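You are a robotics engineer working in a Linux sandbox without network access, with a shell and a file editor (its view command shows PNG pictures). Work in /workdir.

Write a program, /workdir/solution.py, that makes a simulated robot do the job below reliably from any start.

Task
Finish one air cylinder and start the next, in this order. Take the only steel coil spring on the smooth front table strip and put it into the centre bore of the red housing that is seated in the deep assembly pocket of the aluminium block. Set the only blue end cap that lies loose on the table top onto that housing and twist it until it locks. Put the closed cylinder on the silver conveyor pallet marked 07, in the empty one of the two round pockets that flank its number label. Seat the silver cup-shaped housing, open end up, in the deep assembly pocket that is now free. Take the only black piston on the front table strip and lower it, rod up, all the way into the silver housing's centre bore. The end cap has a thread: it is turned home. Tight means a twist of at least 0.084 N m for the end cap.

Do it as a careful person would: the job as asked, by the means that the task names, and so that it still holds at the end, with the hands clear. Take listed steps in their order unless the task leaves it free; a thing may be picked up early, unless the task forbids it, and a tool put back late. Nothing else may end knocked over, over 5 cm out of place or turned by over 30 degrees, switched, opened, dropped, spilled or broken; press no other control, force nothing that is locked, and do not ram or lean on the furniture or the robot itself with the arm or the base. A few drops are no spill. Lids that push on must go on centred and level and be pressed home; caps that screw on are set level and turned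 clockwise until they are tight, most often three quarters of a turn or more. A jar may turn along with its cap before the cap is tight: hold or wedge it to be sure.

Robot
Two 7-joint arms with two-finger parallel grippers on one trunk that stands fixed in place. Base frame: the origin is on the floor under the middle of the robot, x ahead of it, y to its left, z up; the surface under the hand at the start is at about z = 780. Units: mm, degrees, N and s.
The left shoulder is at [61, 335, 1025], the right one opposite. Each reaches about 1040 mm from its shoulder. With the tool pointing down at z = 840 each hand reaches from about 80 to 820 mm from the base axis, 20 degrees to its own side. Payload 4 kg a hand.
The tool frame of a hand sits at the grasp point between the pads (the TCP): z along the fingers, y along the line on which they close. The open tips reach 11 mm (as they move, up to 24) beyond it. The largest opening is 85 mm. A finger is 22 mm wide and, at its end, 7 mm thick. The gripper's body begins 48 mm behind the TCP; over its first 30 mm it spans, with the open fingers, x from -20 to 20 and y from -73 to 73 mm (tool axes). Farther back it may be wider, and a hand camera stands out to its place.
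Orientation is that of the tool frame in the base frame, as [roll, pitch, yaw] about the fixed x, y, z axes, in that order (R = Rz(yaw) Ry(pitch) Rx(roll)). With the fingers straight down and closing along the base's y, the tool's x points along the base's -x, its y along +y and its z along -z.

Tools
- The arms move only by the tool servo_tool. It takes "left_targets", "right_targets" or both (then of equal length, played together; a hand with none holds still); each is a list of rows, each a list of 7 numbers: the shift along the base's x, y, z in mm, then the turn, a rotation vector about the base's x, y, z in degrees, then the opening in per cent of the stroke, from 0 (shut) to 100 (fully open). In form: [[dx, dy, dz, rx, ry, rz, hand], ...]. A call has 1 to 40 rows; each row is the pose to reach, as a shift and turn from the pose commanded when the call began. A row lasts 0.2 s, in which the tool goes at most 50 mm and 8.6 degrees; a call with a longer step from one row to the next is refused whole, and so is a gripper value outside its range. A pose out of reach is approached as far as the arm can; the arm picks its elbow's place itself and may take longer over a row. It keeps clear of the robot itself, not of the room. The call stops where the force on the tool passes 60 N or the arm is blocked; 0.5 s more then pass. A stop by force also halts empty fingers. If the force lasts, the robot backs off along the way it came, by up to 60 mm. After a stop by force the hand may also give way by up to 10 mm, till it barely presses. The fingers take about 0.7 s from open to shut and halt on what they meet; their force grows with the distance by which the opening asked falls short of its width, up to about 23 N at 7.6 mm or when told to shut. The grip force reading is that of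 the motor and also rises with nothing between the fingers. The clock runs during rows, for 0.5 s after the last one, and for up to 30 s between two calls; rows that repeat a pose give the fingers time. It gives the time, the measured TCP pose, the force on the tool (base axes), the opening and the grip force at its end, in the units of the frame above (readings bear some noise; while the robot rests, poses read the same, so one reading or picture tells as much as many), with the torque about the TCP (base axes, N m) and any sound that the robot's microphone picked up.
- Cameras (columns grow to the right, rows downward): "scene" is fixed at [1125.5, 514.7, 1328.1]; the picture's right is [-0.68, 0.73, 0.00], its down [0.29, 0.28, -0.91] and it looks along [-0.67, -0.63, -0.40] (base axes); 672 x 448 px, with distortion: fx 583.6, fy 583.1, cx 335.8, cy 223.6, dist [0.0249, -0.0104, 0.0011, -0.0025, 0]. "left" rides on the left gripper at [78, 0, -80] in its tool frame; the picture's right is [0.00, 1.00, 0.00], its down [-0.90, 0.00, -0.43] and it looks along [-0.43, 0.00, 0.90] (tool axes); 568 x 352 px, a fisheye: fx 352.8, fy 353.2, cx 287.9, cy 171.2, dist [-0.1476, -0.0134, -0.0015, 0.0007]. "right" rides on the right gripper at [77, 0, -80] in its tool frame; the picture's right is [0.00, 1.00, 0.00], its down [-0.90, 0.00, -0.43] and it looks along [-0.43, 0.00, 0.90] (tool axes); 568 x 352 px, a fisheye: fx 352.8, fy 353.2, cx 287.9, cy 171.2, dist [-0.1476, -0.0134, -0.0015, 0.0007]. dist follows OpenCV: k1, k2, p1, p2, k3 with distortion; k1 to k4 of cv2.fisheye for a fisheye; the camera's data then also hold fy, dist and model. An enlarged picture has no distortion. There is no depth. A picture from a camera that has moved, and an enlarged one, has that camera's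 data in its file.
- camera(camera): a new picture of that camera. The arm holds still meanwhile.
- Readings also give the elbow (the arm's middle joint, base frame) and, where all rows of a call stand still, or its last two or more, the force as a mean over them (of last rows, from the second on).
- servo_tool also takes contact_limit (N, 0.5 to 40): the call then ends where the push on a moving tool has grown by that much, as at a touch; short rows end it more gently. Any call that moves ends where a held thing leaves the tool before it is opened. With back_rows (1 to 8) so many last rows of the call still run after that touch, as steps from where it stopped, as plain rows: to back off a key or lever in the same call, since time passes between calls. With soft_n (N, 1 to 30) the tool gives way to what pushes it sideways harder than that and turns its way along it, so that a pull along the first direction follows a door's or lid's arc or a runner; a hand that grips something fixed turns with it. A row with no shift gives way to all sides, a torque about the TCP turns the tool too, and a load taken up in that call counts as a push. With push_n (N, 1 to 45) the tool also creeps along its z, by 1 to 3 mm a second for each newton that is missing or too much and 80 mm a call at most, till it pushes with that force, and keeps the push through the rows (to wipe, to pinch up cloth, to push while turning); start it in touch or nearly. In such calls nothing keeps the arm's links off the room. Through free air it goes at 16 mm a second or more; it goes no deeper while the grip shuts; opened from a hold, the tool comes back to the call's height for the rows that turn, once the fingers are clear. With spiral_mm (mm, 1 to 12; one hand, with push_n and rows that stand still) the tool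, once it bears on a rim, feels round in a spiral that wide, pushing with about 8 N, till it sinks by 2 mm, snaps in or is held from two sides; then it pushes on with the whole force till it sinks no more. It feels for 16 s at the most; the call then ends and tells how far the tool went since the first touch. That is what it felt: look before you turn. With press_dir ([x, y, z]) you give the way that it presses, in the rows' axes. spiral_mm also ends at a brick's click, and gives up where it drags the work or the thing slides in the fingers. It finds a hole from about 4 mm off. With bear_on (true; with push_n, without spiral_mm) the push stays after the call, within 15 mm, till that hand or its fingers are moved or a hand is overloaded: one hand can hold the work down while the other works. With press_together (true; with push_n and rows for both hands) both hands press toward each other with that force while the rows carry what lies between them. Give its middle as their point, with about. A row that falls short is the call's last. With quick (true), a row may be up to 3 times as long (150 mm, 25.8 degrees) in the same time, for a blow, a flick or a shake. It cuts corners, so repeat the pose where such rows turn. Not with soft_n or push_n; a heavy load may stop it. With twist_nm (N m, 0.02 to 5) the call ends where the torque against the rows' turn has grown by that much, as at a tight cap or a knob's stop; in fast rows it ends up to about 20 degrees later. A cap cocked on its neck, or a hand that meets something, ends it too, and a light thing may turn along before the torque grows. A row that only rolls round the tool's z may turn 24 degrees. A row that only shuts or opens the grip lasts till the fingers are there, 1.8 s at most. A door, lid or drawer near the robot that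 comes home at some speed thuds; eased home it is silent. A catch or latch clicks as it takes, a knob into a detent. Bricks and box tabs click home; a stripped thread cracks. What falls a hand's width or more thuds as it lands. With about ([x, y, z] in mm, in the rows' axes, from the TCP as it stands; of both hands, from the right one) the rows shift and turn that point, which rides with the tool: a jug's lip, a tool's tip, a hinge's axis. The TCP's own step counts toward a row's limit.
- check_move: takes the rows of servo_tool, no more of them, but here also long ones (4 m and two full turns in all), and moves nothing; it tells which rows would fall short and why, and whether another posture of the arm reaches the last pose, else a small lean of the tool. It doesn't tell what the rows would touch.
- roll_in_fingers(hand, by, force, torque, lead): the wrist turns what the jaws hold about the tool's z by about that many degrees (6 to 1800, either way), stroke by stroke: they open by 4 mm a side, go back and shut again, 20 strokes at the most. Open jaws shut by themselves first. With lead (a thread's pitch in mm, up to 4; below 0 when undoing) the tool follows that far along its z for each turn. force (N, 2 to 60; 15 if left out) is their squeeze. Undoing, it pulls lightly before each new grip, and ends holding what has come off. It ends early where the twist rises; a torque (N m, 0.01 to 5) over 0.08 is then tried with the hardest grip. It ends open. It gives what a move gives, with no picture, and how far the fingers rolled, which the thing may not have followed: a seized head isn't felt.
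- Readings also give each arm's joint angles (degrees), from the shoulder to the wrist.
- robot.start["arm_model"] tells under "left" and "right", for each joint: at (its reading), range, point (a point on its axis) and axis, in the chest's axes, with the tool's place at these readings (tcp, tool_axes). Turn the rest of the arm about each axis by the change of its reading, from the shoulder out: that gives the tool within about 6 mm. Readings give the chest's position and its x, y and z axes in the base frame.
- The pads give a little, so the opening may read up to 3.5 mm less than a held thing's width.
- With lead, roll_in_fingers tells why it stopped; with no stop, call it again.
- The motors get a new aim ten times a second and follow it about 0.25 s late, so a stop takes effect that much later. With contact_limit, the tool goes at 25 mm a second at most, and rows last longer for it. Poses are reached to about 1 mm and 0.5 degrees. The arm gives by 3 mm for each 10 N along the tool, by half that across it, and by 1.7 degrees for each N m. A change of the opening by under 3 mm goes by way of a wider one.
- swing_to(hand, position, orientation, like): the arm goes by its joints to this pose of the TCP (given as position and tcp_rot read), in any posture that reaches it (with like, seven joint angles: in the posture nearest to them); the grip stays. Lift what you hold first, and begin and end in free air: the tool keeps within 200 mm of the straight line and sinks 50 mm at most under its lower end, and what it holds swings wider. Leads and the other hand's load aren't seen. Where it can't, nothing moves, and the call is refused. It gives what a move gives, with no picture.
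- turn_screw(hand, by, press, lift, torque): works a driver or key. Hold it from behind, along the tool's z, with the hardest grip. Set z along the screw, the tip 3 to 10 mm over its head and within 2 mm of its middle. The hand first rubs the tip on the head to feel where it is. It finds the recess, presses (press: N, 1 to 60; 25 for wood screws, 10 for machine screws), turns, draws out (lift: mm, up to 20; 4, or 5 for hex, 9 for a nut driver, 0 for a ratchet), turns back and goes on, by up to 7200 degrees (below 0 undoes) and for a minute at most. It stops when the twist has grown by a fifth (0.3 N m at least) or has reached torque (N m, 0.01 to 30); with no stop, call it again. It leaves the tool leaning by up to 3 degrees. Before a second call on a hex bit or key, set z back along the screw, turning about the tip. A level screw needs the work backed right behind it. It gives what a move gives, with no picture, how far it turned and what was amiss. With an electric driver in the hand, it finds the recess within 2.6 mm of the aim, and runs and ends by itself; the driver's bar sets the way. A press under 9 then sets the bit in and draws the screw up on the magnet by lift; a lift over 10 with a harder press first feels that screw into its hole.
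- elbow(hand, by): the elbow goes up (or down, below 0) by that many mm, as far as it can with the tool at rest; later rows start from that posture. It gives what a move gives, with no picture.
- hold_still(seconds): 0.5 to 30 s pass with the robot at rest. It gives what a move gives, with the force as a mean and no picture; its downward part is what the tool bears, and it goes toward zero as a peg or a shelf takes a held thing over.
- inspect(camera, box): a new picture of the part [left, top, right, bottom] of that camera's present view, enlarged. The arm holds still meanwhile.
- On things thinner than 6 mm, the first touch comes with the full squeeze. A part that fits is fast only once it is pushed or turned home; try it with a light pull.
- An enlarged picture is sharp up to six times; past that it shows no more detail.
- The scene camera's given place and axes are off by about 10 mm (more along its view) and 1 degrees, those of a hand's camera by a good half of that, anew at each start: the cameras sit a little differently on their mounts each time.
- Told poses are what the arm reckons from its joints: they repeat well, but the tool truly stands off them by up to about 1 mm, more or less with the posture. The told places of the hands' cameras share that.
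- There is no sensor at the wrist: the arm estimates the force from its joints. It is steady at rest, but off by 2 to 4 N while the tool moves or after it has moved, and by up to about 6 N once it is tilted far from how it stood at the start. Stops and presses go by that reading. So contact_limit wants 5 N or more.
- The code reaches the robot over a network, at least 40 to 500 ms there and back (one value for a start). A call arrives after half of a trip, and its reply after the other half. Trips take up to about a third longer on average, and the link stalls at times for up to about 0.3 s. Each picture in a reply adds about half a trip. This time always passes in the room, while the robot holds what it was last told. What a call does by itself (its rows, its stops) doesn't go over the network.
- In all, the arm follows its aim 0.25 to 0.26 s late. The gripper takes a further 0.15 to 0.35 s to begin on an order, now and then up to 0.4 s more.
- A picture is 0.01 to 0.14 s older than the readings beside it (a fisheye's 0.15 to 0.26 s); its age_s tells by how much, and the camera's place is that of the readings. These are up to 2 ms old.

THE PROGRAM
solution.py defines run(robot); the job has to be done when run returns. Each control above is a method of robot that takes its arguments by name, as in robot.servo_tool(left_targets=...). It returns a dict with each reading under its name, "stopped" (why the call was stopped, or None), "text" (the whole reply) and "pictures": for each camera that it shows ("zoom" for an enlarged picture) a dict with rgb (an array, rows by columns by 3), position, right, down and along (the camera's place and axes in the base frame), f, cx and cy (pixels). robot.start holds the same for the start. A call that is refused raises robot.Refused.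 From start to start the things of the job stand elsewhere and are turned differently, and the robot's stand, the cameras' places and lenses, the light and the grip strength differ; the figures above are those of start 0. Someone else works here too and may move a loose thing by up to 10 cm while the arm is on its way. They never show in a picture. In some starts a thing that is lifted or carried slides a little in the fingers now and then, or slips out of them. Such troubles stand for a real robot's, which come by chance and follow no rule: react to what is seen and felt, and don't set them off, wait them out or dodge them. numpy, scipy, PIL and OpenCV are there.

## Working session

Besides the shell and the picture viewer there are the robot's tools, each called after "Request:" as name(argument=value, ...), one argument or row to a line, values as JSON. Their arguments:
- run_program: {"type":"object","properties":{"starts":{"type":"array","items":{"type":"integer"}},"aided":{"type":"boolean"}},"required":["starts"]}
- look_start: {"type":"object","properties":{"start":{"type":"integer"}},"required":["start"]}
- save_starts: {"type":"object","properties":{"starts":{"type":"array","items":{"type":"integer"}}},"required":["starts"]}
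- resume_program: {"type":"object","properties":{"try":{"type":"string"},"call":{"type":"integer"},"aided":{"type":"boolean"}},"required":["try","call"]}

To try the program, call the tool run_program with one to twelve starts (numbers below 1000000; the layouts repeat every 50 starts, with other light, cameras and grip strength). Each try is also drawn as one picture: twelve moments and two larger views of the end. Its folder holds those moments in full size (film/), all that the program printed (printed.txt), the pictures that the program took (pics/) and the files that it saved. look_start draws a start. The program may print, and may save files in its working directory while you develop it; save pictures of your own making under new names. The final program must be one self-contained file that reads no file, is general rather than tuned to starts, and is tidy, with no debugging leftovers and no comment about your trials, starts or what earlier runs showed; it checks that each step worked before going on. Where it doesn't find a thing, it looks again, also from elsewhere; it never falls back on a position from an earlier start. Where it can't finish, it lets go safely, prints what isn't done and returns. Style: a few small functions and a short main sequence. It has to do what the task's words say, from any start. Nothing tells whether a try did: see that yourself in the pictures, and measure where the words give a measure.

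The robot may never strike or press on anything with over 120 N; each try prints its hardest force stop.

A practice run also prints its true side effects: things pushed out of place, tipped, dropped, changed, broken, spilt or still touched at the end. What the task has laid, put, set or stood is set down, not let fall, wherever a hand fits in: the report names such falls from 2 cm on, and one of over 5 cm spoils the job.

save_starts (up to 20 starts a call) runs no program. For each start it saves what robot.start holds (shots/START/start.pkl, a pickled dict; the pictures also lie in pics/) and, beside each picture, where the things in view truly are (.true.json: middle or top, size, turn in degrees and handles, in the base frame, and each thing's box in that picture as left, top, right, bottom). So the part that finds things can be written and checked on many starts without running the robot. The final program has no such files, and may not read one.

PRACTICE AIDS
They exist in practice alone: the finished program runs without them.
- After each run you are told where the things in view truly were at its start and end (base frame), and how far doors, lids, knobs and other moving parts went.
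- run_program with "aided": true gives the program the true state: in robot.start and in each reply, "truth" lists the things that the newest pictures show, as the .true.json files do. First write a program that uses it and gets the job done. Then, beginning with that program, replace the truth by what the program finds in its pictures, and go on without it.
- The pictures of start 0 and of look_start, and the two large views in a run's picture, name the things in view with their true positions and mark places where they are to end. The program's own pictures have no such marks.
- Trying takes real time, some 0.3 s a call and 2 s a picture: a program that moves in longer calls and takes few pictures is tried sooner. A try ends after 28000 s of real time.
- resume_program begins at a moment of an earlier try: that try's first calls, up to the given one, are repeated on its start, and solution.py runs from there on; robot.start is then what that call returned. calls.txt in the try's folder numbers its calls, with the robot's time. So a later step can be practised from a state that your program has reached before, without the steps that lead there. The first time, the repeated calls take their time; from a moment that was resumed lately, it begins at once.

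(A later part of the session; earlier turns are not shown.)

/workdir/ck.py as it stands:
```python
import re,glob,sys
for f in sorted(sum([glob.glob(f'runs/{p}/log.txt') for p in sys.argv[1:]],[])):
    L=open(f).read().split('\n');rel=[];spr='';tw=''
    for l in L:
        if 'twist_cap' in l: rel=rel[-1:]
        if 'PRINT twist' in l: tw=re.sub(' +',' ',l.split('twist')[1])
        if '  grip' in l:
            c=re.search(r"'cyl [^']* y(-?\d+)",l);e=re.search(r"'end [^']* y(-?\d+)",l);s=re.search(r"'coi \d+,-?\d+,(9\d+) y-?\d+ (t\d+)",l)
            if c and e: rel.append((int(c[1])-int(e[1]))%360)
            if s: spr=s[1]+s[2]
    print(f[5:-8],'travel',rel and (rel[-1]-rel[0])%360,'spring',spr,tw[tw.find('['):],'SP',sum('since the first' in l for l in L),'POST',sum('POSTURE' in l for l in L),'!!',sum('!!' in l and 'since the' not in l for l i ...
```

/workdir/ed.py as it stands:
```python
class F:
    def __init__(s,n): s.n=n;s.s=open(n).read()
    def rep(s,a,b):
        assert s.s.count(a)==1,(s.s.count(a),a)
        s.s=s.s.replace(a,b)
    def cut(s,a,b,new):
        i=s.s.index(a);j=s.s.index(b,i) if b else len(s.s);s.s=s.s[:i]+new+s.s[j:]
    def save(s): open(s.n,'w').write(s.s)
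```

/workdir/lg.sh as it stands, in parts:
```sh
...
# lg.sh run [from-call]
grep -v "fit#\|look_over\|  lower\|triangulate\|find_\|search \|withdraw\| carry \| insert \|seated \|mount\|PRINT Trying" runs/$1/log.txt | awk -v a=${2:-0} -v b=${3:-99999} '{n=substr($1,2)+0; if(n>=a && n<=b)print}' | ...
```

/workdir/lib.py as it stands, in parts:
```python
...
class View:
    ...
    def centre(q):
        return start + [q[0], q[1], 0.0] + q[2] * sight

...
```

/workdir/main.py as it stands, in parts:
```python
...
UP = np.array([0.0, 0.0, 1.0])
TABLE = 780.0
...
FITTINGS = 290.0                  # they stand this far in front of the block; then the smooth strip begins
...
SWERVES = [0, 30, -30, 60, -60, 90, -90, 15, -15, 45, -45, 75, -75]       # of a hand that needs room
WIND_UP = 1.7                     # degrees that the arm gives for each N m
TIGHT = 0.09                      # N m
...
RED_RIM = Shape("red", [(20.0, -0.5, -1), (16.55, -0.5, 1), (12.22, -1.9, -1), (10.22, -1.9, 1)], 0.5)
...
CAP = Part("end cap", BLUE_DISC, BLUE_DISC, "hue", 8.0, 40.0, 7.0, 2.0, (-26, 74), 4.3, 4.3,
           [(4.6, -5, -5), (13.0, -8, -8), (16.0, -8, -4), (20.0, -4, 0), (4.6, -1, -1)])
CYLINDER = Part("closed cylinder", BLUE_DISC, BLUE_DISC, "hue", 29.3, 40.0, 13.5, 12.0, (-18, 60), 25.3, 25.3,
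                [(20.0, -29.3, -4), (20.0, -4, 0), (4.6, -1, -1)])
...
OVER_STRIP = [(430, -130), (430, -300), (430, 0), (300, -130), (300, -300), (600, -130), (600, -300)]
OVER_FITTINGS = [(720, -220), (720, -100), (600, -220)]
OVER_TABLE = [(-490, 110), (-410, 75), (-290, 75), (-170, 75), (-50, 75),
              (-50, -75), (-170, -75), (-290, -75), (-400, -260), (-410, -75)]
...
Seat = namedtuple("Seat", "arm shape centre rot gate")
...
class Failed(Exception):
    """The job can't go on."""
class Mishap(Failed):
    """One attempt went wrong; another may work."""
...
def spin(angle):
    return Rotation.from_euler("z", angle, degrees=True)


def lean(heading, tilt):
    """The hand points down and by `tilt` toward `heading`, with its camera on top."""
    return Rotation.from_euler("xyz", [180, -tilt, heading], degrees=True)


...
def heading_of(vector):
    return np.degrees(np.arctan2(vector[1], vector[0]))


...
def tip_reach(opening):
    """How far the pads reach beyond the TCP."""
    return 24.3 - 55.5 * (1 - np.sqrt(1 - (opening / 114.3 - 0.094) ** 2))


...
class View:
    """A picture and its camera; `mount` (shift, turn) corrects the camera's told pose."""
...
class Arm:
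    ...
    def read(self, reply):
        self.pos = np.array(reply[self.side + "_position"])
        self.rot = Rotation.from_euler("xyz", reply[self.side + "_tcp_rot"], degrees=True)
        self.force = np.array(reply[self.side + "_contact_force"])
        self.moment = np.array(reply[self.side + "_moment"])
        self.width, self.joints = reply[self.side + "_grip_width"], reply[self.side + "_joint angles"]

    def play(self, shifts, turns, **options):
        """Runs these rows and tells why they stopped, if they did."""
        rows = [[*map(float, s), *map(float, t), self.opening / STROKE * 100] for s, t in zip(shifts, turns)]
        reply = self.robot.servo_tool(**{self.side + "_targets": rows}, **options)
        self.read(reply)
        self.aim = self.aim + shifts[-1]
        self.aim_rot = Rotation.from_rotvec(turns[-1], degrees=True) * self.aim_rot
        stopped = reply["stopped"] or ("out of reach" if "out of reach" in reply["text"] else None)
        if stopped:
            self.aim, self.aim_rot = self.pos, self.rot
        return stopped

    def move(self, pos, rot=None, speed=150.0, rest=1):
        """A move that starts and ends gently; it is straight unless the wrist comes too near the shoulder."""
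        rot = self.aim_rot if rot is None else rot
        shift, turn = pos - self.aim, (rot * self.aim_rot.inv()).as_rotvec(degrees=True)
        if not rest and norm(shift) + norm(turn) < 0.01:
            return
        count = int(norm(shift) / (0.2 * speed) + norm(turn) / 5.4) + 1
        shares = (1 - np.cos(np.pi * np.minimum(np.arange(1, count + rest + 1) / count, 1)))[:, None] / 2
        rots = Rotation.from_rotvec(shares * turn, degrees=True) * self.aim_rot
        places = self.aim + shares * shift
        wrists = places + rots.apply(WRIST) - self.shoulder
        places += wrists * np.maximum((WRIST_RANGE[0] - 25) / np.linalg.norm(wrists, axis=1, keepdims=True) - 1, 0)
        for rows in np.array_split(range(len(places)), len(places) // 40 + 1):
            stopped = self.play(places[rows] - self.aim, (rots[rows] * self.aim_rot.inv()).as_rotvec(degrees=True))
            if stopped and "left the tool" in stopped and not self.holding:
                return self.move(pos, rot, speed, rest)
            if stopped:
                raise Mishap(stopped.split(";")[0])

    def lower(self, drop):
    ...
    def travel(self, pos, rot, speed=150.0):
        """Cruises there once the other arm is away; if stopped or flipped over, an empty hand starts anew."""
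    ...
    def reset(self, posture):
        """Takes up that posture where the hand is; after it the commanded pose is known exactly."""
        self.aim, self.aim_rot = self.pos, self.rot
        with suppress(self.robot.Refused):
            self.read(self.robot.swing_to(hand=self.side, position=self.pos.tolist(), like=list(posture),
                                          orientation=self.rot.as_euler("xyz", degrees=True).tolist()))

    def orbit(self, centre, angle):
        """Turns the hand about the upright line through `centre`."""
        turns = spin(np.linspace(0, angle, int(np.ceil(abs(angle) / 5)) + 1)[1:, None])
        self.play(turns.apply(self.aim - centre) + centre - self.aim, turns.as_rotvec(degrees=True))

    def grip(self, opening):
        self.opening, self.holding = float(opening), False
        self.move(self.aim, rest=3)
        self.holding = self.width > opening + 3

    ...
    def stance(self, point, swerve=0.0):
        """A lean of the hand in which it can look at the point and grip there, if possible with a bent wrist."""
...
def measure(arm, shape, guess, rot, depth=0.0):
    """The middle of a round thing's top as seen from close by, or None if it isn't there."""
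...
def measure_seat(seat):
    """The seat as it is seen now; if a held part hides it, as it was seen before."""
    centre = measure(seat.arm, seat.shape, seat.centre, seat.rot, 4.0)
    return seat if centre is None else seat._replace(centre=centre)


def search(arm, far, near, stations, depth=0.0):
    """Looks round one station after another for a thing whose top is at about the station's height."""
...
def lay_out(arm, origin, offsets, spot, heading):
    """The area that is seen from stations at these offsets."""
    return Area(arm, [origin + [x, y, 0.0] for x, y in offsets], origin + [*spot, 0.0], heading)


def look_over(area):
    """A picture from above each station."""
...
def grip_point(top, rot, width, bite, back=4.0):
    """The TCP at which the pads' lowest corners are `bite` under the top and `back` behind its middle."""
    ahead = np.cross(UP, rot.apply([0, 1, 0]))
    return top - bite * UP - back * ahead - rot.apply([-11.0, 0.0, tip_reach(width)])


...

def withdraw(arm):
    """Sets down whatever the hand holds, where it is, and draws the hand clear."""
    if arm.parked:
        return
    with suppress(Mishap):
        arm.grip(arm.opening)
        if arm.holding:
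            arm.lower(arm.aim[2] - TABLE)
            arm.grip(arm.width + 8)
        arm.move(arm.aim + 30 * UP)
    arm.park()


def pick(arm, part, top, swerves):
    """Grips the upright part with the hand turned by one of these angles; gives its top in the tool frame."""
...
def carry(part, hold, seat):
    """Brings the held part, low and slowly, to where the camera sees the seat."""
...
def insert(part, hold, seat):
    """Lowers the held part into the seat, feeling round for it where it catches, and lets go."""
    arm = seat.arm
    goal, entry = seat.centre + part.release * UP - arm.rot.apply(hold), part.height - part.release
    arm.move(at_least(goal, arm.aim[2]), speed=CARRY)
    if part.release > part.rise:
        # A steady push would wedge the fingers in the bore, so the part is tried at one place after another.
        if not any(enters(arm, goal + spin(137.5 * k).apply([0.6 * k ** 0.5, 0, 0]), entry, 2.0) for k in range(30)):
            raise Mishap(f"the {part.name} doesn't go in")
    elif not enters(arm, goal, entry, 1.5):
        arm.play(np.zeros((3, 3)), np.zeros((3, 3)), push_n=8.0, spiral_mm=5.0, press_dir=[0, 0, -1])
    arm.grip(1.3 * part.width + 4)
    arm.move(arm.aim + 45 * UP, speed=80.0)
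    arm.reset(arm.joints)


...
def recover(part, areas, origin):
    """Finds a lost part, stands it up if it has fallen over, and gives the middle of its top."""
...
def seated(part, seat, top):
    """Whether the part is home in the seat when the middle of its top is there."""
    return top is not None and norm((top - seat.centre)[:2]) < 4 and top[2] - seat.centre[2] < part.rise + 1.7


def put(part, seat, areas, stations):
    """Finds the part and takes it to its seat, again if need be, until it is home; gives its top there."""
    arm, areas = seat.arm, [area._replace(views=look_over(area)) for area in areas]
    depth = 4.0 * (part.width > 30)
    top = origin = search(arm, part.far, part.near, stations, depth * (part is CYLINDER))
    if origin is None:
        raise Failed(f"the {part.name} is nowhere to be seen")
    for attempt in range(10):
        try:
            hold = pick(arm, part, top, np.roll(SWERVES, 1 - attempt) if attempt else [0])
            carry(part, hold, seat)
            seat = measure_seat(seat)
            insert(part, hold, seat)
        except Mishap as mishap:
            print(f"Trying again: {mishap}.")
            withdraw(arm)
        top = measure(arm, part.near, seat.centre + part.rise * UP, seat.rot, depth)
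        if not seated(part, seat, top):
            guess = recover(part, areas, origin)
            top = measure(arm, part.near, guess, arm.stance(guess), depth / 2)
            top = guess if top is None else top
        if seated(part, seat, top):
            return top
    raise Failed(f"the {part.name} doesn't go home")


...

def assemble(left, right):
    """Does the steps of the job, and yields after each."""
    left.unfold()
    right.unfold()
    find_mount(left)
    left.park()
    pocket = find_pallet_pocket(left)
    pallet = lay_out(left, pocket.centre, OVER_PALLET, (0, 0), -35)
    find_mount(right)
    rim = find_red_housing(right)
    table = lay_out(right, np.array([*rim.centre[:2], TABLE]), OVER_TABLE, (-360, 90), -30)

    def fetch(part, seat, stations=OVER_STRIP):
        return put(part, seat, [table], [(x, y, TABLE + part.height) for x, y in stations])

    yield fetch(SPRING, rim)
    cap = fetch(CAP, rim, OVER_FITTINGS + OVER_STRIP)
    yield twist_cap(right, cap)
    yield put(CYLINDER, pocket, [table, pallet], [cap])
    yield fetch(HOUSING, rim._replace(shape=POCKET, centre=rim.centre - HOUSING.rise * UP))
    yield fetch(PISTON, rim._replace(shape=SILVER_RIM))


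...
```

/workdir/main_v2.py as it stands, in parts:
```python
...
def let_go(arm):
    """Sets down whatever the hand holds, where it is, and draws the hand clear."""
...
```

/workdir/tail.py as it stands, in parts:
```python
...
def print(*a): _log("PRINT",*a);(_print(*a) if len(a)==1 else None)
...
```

```bash
cd /workdir && python - <<'E'
from ed import F
f=F('main.py')
f.rep('''        """Turns the hand about the upright line through `centre`."""
        turns = spin(np.linspace(0, angle, int(np.ceil(abs(angle) / 5)) + 1)[1:, None])
        self.play(turns.apply(self.aim - centre) + centre - self.aim, turns.as_rotvec(degrees=True))
''','''        """Turns the hand by a few degrees about the upright line through `centre`."""
        stopped = self.play([spin(angle).apply(self.aim - centre) + centre - self.aim], [angle * UP])
        if stopped:
            raise Mishap(stopped)
''')
f.rep('''                raise Mishap(stopped.split(";")[0])
''','''                raise Mishap(stopped)
''')
f.rep('''        stopped = reply["stopped"] or ("out of reach" if "out of reach" in reply["text"] else None)
        if stopped:
            self.aim, self.aim_rot = self.pos, self.rot
        return stopped
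''','''        stopped = reply["stopped"] or ("out of reach" if "out of reach" in reply["text"] else "")
        if stopped:
            self.aim, self.aim_rot = self.pos, self.rot
        return stopped.split(";")[0]
''')
f.rep('''def withdraw(arm):
''','''def let_go(arm, part):
    """Opens the fingers and lifts them off the part."""
    arm.grip(1.3 * part.width + 4)
    arm.move(arm.aim + 45 * UP, speed=80.0)
    arm.reset(arm.joints)


def withdraw(arm):
''')
f.rep('''spiral_mm=5.0, press_dir=[0, 0, -1])
    arm.grip(1.3 * part.width + 4)
    arm.move(arm.aim + 45 * UP, speed=80.0)
    arm.reset(arm.joints)
''','''spiral_mm=5.0, press_dir=[0, 0, -1])
    let_go(arm, part)
''')
s=f.s if hasattr(f,'s') else None
f.save()
src=open('main.py').read()
a=src.index('def put(part, seat, areas, stations):');b=src.index('def assemble(')
src=src[:a]+'''def whereabouts(part, seat, areas, origin):
    """The middle of the part's top: in the seat, or else wherever it is found and stood up."""
    arm, depth = seat.arm, 4.0 * (part.width > 30)
    top = measure(arm, part.near, seat.centre + part.rise * UP, seat.rot, depth)
    if seated(part, seat, top):
        return top
    guess = recover(part, areas, origin)
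    top = measure(arm, part.near, guess, arm.stance(guess), depth / 2)
    return guess if top is None else top


def put(part, seat, areas, stations, fasten=None):
    """Finds the part and takes it to its seat, again if need be, until it is home and fast; gives its top there."""
    arm, areas = seat.arm, [area._replace(views=look_over(area)) for area in areas]
    top = origin = search(arm, part.far, part.near, stations, 4.0 * (part is CYLINDER))
    if origin is None:
        raise Failed(f"the {part.name} is nowhere to be seen")
    for attempt in range(12):
        fast = fasten is None
        try:
            if fasten and seated(part, seat, top):
                fasten(arm, top)
                fast = True
            else:
                hold = pick(arm, part, top, np.roll(SWERVES, 1 - attempt) if attempt else [0])
                carry(part, hold, seat)
                seat = measure_seat(seat)
                insert(part, hold, seat)
        except Mishap as mishap:
            print(f"Trying again: {mishap}.")
            withdraw(arm)
        top = whereabouts(part, seat, areas, origin)
        if fast and seated(part, seat, top):
            return top
    raise Failed(f"the {part.name} doesn't go home")


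def stroke(arm, centre):
    """Turns a sixth of a turn clockwise; gives the mean twist, from the torque and from the arm's wind-up."""
    readings = []
    for _ in range(12):
        if arm.width > arm.opening + 7:
            raise Mishap("the fingertips have slipped off the end cap")
        arm.orbit(centre, -5)
        readings.append(arm.moment[2] + np.cross(arm.aim - centre, arm.force)[2] / 1000)
        readings.append((arm.rot * arm.aim_rot.inv()).as_rotvec(degrees=True)[2] / WIND_UP)
    return np.mean(readings)


def twist_cap(arm, top):
    """Turns the cap clockwise under both fingertips, whose push wedges the housing in its pocket."""
    rot = spin(30) * arm.stance(top)
    touch = grip_point(top, rot, 28.0, 0.0, back=3.0)
    # The arm gives way outward as well as upward, so the push aims a little toward the shoulder.
    press = lean(heading_of(top - arm.shoulder), -10).apply(UP)
    arm.grip(28.0)
    arm.travel(touch + 8 * UP, rot)
    give, twists = 15.0, []
    try:
        for count in range(12):
            free = stroke(arm, top)
            arm.move(touch + 8 * UP, rot)
            arm.holding = True
            arm.move(touch + give * press, speed=30.0)
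            twists.append(stroke(arm, top + give * press) - free)
            give, arm.holding = min(give + 32 - arm.force[2], 34), False
            arm.move(arm.pos + 8 * UP, speed=40.0)
            arm.move(touch + 8 * UP, rot)
            if count > 3 and np.mean(twists[-3:]) > TIGHT:
                return
    finally:
        let_go(arm, CAP)
    raise Failed("the end cap doesn't get tight")


'''+src[b:]
src=src.replace('''    def fetch(part, seat, stations=OVER_STRIP):
        return put(part, seat, [table], [(x, y, TABLE + part.height) for x, y in stations])
''','''    def fetch(part, seat, stations=OVER_STRIP, fasten=None):
        return put(part, seat, [table], [(x, y, TABLE + part.height) for x, y in stations], fasten)
''').replace('''    cap = fetch(CAP, rim, OVER_FITTINGS + OVER_STRIP)
    yield twist_cap(right, cap)
''','''    cap = fetch(CAP, rim, OVER_FITTINGS + OVER_STRIP, twist_cap)
    yield cap
''')
open('main.py','w').write(src)
E
python -c "import ast;ast.parse(open('/workdir/main.py').read())"; diff main_v6.py main.py | head -70
```

```text
414c414
<         stopped = reply["stopped"] or ("out of reach" if "out of reach" in reply["text"] else None)
---
>         stopped = reply["stopped"] or ("out of reach" if "out of reach" in reply["text"] else "")
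417c417
<         return stopped
---
>         return stopped.split(";")[0]
436c436
<                 raise Mishap(stopped.split(";")[0])
---
>                 raise Mishap(stopped)
474,476c474,477
<         """Turns the hand about the upright line through `centre`."""
<         turns = spin(np.linspace(0, angle, int(np.ceil(abs(angle) / 5)) + 1)[1:, None])
<         self.play(turns.apply(self.aim - centre) + centre - self.aim, turns.as_rotvec(degrees=True))
---
>         """Turns the hand by a few degrees about the upright line through `centre`."""
>         stopped = self.play([spin(angle).apply(self.aim - centre) + centre - self.aim], [angle * UP])
>         if stopped:
>             raise Mishap(stopped)
721a723,729
> def let_go(arm, part):
>     """Opens the fingers and lifts them off the part."""
>     arm.grip(1.3 * part.width + 4)
>     arm.move(arm.aim + 45 * UP, speed=80.0)
>     arm.reset(arm.joints)
> 
> 
780,782c788
<     arm.grip(1.3 * part.width + 4)
<     arm.move(arm.aim + 45 * UP, speed=80.0)
<     arm.reset(arm.joints)
---
>     let_go(arm, part)
854,855c860,872
< def put(part, seat, areas, stations):
<     """Finds the part and takes it to its seat, again if need be, until it is home; gives its top there."""
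---
> def whereabouts(part, seat, areas, origin):
>     """The middle of the part's top: in the seat, or else wherever it is found and stood up."""
>     arm, depth = seat.arm, 4.0 * (part.width > 30)
>     top = measure(arm, part.near, seat.centre + part.rise * UP, seat.rot, depth)
>     if seated(part, seat, top):
>         return top
>     guess = recover(part, areas, origin)
>     top = measure(arm, part.near, guess, arm.stance(guess), depth / 2)
>     return guess if top is None else top
> 
> 
> def put(part, seat, areas, stations, fasten=None):
>     """Finds the part and takes it to its seat, again if need be, until it is home and fast; gives its top there."""
857,858c874
<     depth = 4.0 * (part.width > 30)
<     top = origin = search(arm, part.far, part.near, stations, depth * (part is CYLINDER))
---
>     top = origin = search(arm, part.far, part.near, stations, 4.0 * (part is CYLINDER))
861c877,878
<     for attempt in range(10):
---
>     for attempt in range(12):
>         fast = fasten is None
863,866c880,887
<             hold = pick(arm, part, top, np.roll(SWERVES, 1 - attempt) if attempt else [0])
<             carry(part, hold, seat)
<             seat = measure_seat(seat)
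<             insert(part, hold, seat)
---
>             if fasten and seated(part, seat, top):
>                 fasten(arm, top)
```

```bash
cd /workdir && python - <<'E'
from ed import F
f=F('main.py')
f.rep('''    arm.travel(touch + 8 * UP, rot)
''','''    arm.move(touch + 8 * UP, rot)
''')
f.save()
E
cat runs/049_start22/pics/151_right.json | head -c 700; echo; cat > ex20.py <<'E'


def assemble(left, right):
    import json
    from PIL import Image
    global look_over, search, pick
    left.parked = True
    right.mount = np.array([-1.62, 1.1, 4.77, -0.26, -0.16, -0.24])
    d = '/workdir/runs/049_start22/pics/'
    def load(n):
        j = json.loads(JS[n]); j = {k: np.array(v) if k in ('position', 'right', 'down', 'along') else v for k, v in j.items()}
        import base64, io
        j['rgb'] = np.array(Image.open(io.BytesIO(base64.b64decode(PN[n]))).convert('RGB')); return j
    right.robot.start = dict(right.robot.start, pictures={'right': load('000')})
    right.first_pos, right.first_rot = np.array(FIRST), Rotation.from_euler('xyz', [180, 0, 180], degrees=True)
    top = np.array([793.7, -151.7, 831.8])
    rim = Seat(right, RED_RIM, top, right.stance(top), np.array([top[0] - FITTINGS, top[1] - 10, TABLE + 30]))
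    table = lay_out(right, np.array([*rim.centre[:2], TABLE]), OVER_TABLE, (-360, 90), -30)
    lo, se, pi = look_over, search, pick
    def lo1(area):
        global look_over
        look_over = lo
        return [View(load(n), right.mount) for n in sorted(PN)[1:]]
    def se1(*a):
        global search
        search = se
        return np.array([686.8, -220.1, 788.0])
    def pi1(arm, *a):
        global pick
        pick = pi
        if arm.pos[2] > 1000:
            raise Mishap('test')
        arm.opening = 28.0
        try:
            stroke(arm, arm.pos + arm.rot.apply([-11.0, 0, tip_reach(28.0)]) + 3 * np.cross(UP, arm.rot.apply([0, 1, 0])))
        finally:
            let_go(arm, CAP)
        raise Mishap('no slip')
    look_over, search, pick = lo1, se1, pi1
    yield put(CAP, rim, [table], [], twist_cap)
E
python - <<'E'
import base64,io,json,numpy as np
from PIL import Image
d='/workdir/runs/049_start22/pics/'
ns=['000','151','154','157','160','163','167','170','173','178','183']
def enc(n):
    b=io.BytesIO();Image.open(d+n+'_right.png').convert('RGB').save(b,'JPEG',quality=95,subsampling=0);return base64.b64encode(b.getvalue()).decode()
j=json.load(open(d+'000_right.json'))
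print(j['position'])
open('/workdir/ex20d.py','w').write('\nPN=%r\nJS=%r\nFIRST=%r\n'%({n:enc(n) for n in ns},{n:open(d+n+'_right.json').read() for n in ns},(np.array(j['position'])+[77,0,-80]).tolist()))
E
cat main.py ex20d.py ex20.py tail.py > solution.py; ls -la solution.py
```

```text
{"position": [290.2, -41.8, 1050.3], "right": [0.005, -1.0, 0.0009], "down": [-1.0, -0.0049, 0.0064], "along": [-0.0063, -0.0009, -1.0], "f": 352.8, "cx": 287.9, "cy": 171.2, "fy": 353.2, "dist": [-0.1476, -0.0134, -0.0015, 0.0007], "model": "fisheye", "age_s": 0.201}
[215.3, -235.3, 1315.2]
-rw-r--r-- 1 agent agent 925637 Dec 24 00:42 solution.py
```

Request:
resume_program(
  try="049_start22",
  call=197,
  aided=true,
)

```text
start 22: the program ran to its end; ended at 574 s after 170 calls; force stops 0; side effects: none; picture: runs/059_start22/film.png
truly, at the start (base frame, mm): coil spring middle [420.0, -30.0, 788.0], turned -90.0 degrees; housing in block top [794.0, -152.0, 810.0], turned -90.0 degrees; cylinder housing middle [794.0, -152.0, 819.0], turned -40.0 degrees; rear right pocket of pallet seven top [782.0, 213.0, 936.0], turned -90.0 degrees; cylinder housing middle [404.0, -143.0, 792.0], turned -132.0 degrees; deep assembly pocket top [794.0, -152.0, 807.0], turned -90.0 degrees; piston middle [401.0, -199.0, 790.0], turned -98.0 degrees; housing silver top [404.0, -143.0, 783.0], turned 117.0 degrees; cylinder housing middle [663.0, 213.0, 948.0], turned -35.0 degrees; conveyor pallet middle [715.0, 246.0, 922.0], turned -90.0 degrees
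truly, at the end (base frame, mm): housing in block top [794.0, -152.0, 810.0], turned 13.0 degrees; cylinder housing middle [794.0, -152.0, 819.0], turned 63.0 degrees; rear right pocket of pallet seven top [782.0, 213.0, 936.0], turned -90.0 degrees; cylinder housing middle [404.0, -143.0, 792.0], turned -132.0 degrees; deep assembly pocket top [794.0, -152.0, 807.0], turned -90.0 degrees; piston middle [401.0, -199.0, 790.0], turned -98.0 degrees; housing silver top [404.0, -143.0, 783.0], turned 117.0 degrees; relay middle [542.0, -473.0, 791.0], turned -87.0 degrees; cylinder housing middle [663.0, 213.0, 948.0], turned -35.0 degrees; three-pole terminal block middle [574.0, -512.0, 791.0], turned -87.0 degrees; capacitor middle [542.0, -548.0, 796.0], turned -87.0 degrees; circuit board middle [555.0, -510.0, 783.0], turned -87.0 degrees; conveyor pallet middle [715.0, 246.0, 922.0], turned -90.0 degrees; two-pole terminal block middle [580.0, -603.0, 787.0], turned -65.0 degrees; duct cover middle [747.0, -425.0, 809.0], turned -90.0 degrees; plug-in relay middle [700.0, -644.0, 803.0], turned -90.0 degrees
truly, parts that move: spring slide slides from 0 (shut) to 80 (open) mm: 0 at the start, 0 to 0 on the way, 0 at the end
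Trying again: stopped in row 1 (right hand): the held thing left the tool.
```

Request:
resume_program(
  try="049_start22",
  call=254,
  aided=true,
)

```text
start 22: the program ran to its end; ended at 872 s after 285 calls; force stops 0; side effects: none; picture: runs/060_start22/film.png
truly, at the start (base frame, mm): coil spring middle [420.0, -30.0, 788.0], turned -90.0 degrees; housing in block top [794.0, -152.0, 810.0], turned -90.0 degrees; cylinder housing middle [794.0, -152.0, 819.0], turned -40.0 degrees; rear right pocket of pallet seven top [782.0, 213.0, 936.0], turned -90.0 degrees; cylinder housing middle [404.0, -143.0, 792.0], turned -132.0 degrees; deep assembly pocket top [794.0, -152.0, 807.0], turned -90.0 degrees; piston middle [401.0, -199.0, 790.0], turned -98.0 degrees; housing silver top [404.0, -143.0, 783.0], turned 117.0 degrees; cylinder housing middle [663.0, 213.0, 948.0], turned -35.0 degrees; conveyor pallet middle [715.0, 246.0, 922.0], turned -90.0 degrees
truly, at the end (base frame, mm): coil spring middle [794.0, -154.0, 822.0], turned -66.0 degrees; housing in block top [794.0, -152.0, 810.0], turned -77.0 degrees; cylinder housing middle [794.0, -152.0, 819.0], turned -27.0 degrees; rear right pocket of pallet seven top [782.0, 213.0, 936.0], turned -90.0 degrees; cylinder housing middle [404.0, -143.0, 792.0], turned -132.0 degrees; deep assembly pocket top [794.0, -152.0, 807.0], turned -90.0 degrees; piston middle [401.0, -199.0, 790.0], turned -98.0 degrees; housing silver top [404.0, -143.0, 783.0], turned 117.0 degrees; relay middle [542.0, -473.0, 791.0], turned -87.0 degrees; cylinder housing middle [663.0, 213.0, 948.0], turned -35.0 degrees; three-pole terminal block middle [574.0, -512.0, 791.0],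 turned -87.0 degrees; capacitor middle [542.0, -548.0, 796.0], turned -87.0 degrees; circuit board middle [555.0, -510.0, 783.0], turned -87.0 degrees; conveyor pallet middle [715.0, 246.0, 922.0], turned -90.0 degrees; two-pole terminal block middle [580.0, -603.0, 787.0], turned -65.0 degrees; duct cover middle [747.0, -425.0, 809.0], turned -90.0 degrees
truly, parts that move: spring slide slides from 0 (shut) to 80 (open) mm: 0 at the start, 0 to 0 on the way, 0 at the end; conveyor clamp knob turns from 0 (shut) to 360 (open) degrees: 0 at the start, 0 to 0 on the way, 0 at the end; plate clamp knob turns from 0 (shut) to 360 (open) degrees: 0 at the start, 0 to 0 on the way, 0 at the end; outer left cupboard door turns from 0 (shut) to 100 (open) degrees: 0 at the start, 0 to 0 on the way, 0 at the end
Trying again: test.
```

```bash
cd /workdir && for r in 059 060; do sed -e 's/  */ /g' -e 's/start err.*end tip/tip/' -e 's/; the commanded pose[^]]*//' -e "s/'coi[^']*', //" -e "s/, 'pis[^']*'//" -e 's/ M \[[^]]*\]//' runs/${r}_start22/log.txt | grep -v "look_over\|row [67] " | cut -c1-190; echo; done
```

```text
[1 t344] !! ['stopped in row 1 (right hand): the held thing left the tool] [500.1, 419.6, 1079.8] [791.9, -149.6, 862.2] 
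[2 t347] grip (56.0,) pos [ 791.7 -149.8 862.4] err [-0.2 -0.2 0.2] F [ 2.2 -0.7 0.5] w 56.4 ['cyl 794,-153,819 y-34 t0', 'end 794,-153,832 y-96 t0']
[4 t349] PRINT Trying again: stopped in row 1 (right hand): the held thing left the tool.
[4 t349] withdraw right
[5 t351] grip (56.0,) pos [ 791.9 -152. 903.3] err [ 0. 0. -0.5] F [ 2.1 0. -0.1] w 56.4 ['cyl 794,-153,819 y-34 t0', 'end 794,-153,832 y-96 t0']
[13 t368] fit#0 whereabouts/measure BLUE_DISC pic 13 [ 793.7 -152.8 836.1] d [-0. -1.1 0. ] q 0.95
[13 t368] twist_cap right
[14 t370] grip (28.0,) pos [ 751.3 -162.5 901.1] err [-0.1 -0.2 0. ] F [1.3 0.4 1.5] w 28.4 []
[27 t385] stroke 0.03 tip [ 790.5 -151.8 844.2] F [1.8 0.4 1. ] w 28.4 ['cyl 794,-153,819 y-34 t0', 'end 794,-153,832 y-96 t0']
[41 t402] stroke 0.09 tip [ 791.7 -150.7 835.7] F [ 2.4 1.1 14.1] w 28.8 ['cyl 795,-153,819 y-66 t1', 'end 795,-153,832 y-154 t1']
[55 t420] stroke 0.03 tip [ 790.5 -151.6 845.1] F [2.8 0.3 0. ] w 28.4 ['cyl 794,-153,819 y-66 t0', 'end 794,-153,832 y-154 t0']
[69 t437] stroke 0.15 tip [ 792. -149.8 834.6] F [ 0.3 0.8 30.5] w 29.2 ['cyl 795,-152,819 y-126 t0', 'end 795,-152,832 y147 t0']
[84 t458] stroke 0.09 tip [ 790.4 -151.1 844.8] F [1.1 0.5 1.4] w 28.0 ['cyl 793,-152,819 y-126 t0', 'end 793,-152,832 y147 t0']
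[98 t476] stroke 0.17 tip [ 792.7 -150.5 834.5] F [-0.2 0.4 30.8] w 29.2 ['cyl 795,-152,819 y175 t0', 'end 795,-152,832 y88 t0']
[113 t496] stroke 0.08 tip [ 791.1 -151.6 844.5] F [1.2 1.1 0. ] w 28.4 ['cyl 794,-152,819 y175 t0', 'end 794,-152,832 y88 t0']
[127 t513] stroke 0.19 tip [ 791.6 -151.1 834.9] F [-2.9 -2.3 32.5] w 29.6 ['cyl 795,-152,819 y118 t0', 'end 795,-152,832 y31 t0']
[142 t532] stroke 0.07 tip [ 790.7 -152.3 844.3] F [ 0.6 -0.2 1. ] w 27.6 ['cyl 794,-152,819 y118 t0', 'end 794,-152,832 y30 t0']
[156 t549] stroke 0.25 tip [ 791.8 -151.2 835.1] F [-2.5 -0.5 32.3] w 29.2 ['cyl 795,-152,819 y64 t0', 'end 795,-152,832 y-24 t1']
[160 t557] grip (56.0,) pos [ 791.7 -155.5 870.9] err [ 0.2 -0.6 0.7] F [ 2.1 -0.7 0.2] w 56.8 ['cyl 794,-152,819 y63 t0', 'end 794,-152,832 y-24 t0']
[164 t563] fit#1 whereabouts/measure BLUE_DISC pic 164 [ 793. -151.8 835.8] d [-0.7 -0.1 -0.3] q 0.95
[164 t563] withdraw left
[164 t563] withdraw right
[165 t564] grip (56.0,) pos [ 751.7 -162.3 901.2] err [ 0.3 -0. 0.1] F [ 2.2 -0.6 1.2] w 56.8 []

[0 t0] PRINT Trying again: test.
[0 t0] withdraw right
[1 t425] grip (85.0,) pos [ 500.8 -421.3 1077.8] err [0.1 0. 0.1] F [ 1.7 -0.9 1.8] w 84.8 []
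[8 t435] fit#0 whereabouts/measure BLUE_DISC pic 8 [ 798.4 -160.2 842.8] d [ 4.7 -8.5 6.7] q 0.60
[8 t435] recover end cap
[40 t491] new [(0.57, array([ 687., -219., 785.])), (0.49, array([ 795., -163., 825.]))]
[53 t511] pose#0 [ 797.5 -158.2 838.5] tilt 28 head -66 score 316.3 q 0.78 ([798.0, -159.0, 838.0], 26)
[53 t511] stand_up end cap
[56 t531] lower (50.0,) True pos [ 794. -160.1 854.8] err [ 0.4 -0.2 1.4] F [ 1.9 -0.4 1.1] w 48.0 ['cyl 795,-154,826 y-62 t23', 'end 798,-158,838 y-141 t23']
[56 t531] reach_round [ 793.6 -159.9 853.4] [180. -16. 24.] [ 794. -160.1 854.8]
[57 t537] grip (0.0,) pos [ 792.7 -158.8 854.4] err [-0.9 1.1 1. ] F [-1. 1.3 2. ] w 42.8 ['cyl 796,-154,826 y-63 t22', 'end 798,-158,838 y-141 t22']
[63 t554] !! ['stops so far: 2', 'stopped in row 3 (right hand): the force on the tool changed by as much as was asked; the '] [500.1, 419.6, 1079.7] [430.8, -57.7, 828.0] 
[63 t554] lower (20.0,) False pos [430.8 -57.7 828. ] err [0. 0. 0.] F [ 0.4 -0.4 0.5] w 42.0 ['cyl 436,-57,798 y-118 t20', 'end 435,-61,810 y164 t20']
[64 t556] grip (49.155882148858424,) pos [430.7 -58. 827.9] err [-0.1 -0.3 -0.1] F [ 0.8 -0.5 -0.6] w 49.6 ['cyl 437,-55,792 y-120 t0', 'end 437,-55,805 y162 t0']
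[96 t610] new [(0.66, array([437., -55., 785.])), (0.57, array([ 687., -219., 785.])), (0.5, array([ 791., -151., 815.]))]
[109 t628] pose#1 [437. -55.8 805. ] tilt 3 head -65 score 315.7 q 0.81 ([437.0, -56.0, 805.0], 0)
[111 t642] fit#1 whereabouts/measure BLUE_DISC pic 111 [436.9 -56. 808.9] d [-0.1 -0.2 -0.1] q 0.95
[111 t642] pick end cap right
[113 t646] lower (27.0,) True pos [432.8 -56.3 826.4] err [-0.6 -0.5 -0.5] F [2.1 0.1 0.6] w 49.2 ['cyl 437,-56,792 y-120 t0', 'end 437,-56,805 y162 t0']
[113 t646] reach_round [433.4 -55.8 826.9] [-180. -25. -3.] [432.8 -56.3 826.4]
[114 t648] grip (32.0,) pos [433. -56.2 826.5] err [-0.4 -0.4 -0.4] F [1.9 0.3 0.5] w 39.6 ['cyl 437,-56,793 y-120 t0', 'end 437,-56,805 y162 t0']
[114 t648] carry end cap
[117 t659] slide end cap [ 0.8 -0.3 0.6] tilt 0
[119 t660] fit#2 measure_seat/measure RED_RIM pic 119 [ 793. -151.9 831.2] d [-0.7 -0.2 -0.6] q 0.14
[119 t660] insert end cap
[123 t668] grip (56.0,) pos [ 789.7 -152.9 853.5] err [-0.1 -0.2 -0.2] F [3.2 0.1 2. ] w 56.8 ['cyl 794,-152,819 y-102 t0', 'end 794,-152,832 y180 t0']
[127 t672] fit#3 whereabouts/measure BLUE_DISC pic 127 [ 793.8 -151.7 835.7] d [ 0.1 0. -0.4] q 0.95
[127 t672] twist_cap right
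[128 t674] grip (28.0,) pos [ 751.2 -162.4 901.6] err [-0.2 -0.1 0.5] F [1.9 0.3 1.2] w 27.6 []
[141 t689] stroke 0.05 tip [ 792. -151. 843.8] F [ 3.2 -0.3 0.5] w 27.6 ['cyl 794,-152,819 y-102 t0', 'end 794,-152,832 y180 t0']
[155 t706] stroke 0.14 tip [ 792.5 -150.4 835.5] F [ 2.6 -1. 14.3] w 28.0 ['cyl 795,-153,819 y-152 t0', 'end 795,-153,832 y121 t0']
[169 t722] stroke 0.04 tip [ 790.7 -150.6 843.5] F [1.1 0.1 1.5] w 27.6 ['cyl 794,-153,819 y-152 t0', 'end 794,-153,832 y121 t0']
[183 t739] stroke 0.20 tip [ 793.8 -149.7 834.9] F [ 1.2 0.5 32.9] w 29.6 ['cyl 796,-152,819 y150 t0', 'end 795,-152,832 y62 t1']
[198 t757] stroke 0.09 tip [ 790.9 -151. 844. ] F [0.9 0.1 1.7] w 27.6 ['cyl 794,-153,819 y149 t0', 'end 794,-153,832 y62 t0']
[212 t774] stroke 0.21 tip [ 793. -150.4 835. ] F [ 1.4 -0.1 30.3] w 28.8 ['cyl 795,-152,819 y90 t0', 'end 795,-152,832 y3 t0']
[227 t792] stroke 0.09 tip [ 791. -150.8 843.7] F [1.9 0.2 1.1] w 27.6 ['cyl 794,-152,819 y90 t0', 'end 794,-152,832 y2 t0']
[241 t809] stroke 0.19 tip [ 793. -150.6 835. ] F [-2.2 -0.4 31.8] w 28.8 ['cyl 795,-152,819 y32 t0', 'end 795,-152,832 y-56 t0']
[256 t827] stroke 0.04 tip [ 791.1 -150.8 843.9] F [ 3.1 -0.9 1.2] w 27.6 ['cyl 794,-152,819 y31 t0', 'end 794,-152,832 y-56 t0']
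[270 t844] stroke 0.20 tip [ 792.4 -151.3 835.2] F [-1.7 -2. 31.9] w 29.2 ['cyl 795,-152,819 y-26 t1', 'end 795,-152,832 y-114 t1']
[274 t853] grip (56.0,) pos [ 791.9 -154. 870.5] err [ 0.3 -0.2 0.7] F [1.4 0.8 0.8] w 56.8 ['cyl 794,-152,819 y-27 t0', 'end 794,-152,832 y-114 t0']
[279 t859] fit#4 whereabouts/measure BLUE_DISC pic 279 [ 792.9 -151.7 836. ] d [-0.8 0. -0.1] q 0.95
[279 t859] withdraw left
[279 t859] withdraw right
[280 t861] grip (56.0,) pos [ 751.5 -162.3 900.7] err [ 0.1 -0. -0.4] F [ 2.4 -0.8 1.4] w 56.8 []
```

```bash
cd /workdir && cp main.py main_v7.py && sed -i "s/if 'PRINT twist' in l: tw=.*/if '  stroke' in l: st.append(float(l.split('stroke')[1].split()[0]));tw=str([round(b-a,2) for a,b in zip(st[::2],st[1::2])])/; s/rel=\[\];spr='';tw=''/rel=[];spr='';tw='';st=[]/" ck.py && cat main.py tail.py > solution.py
```

```text
(no output)
```

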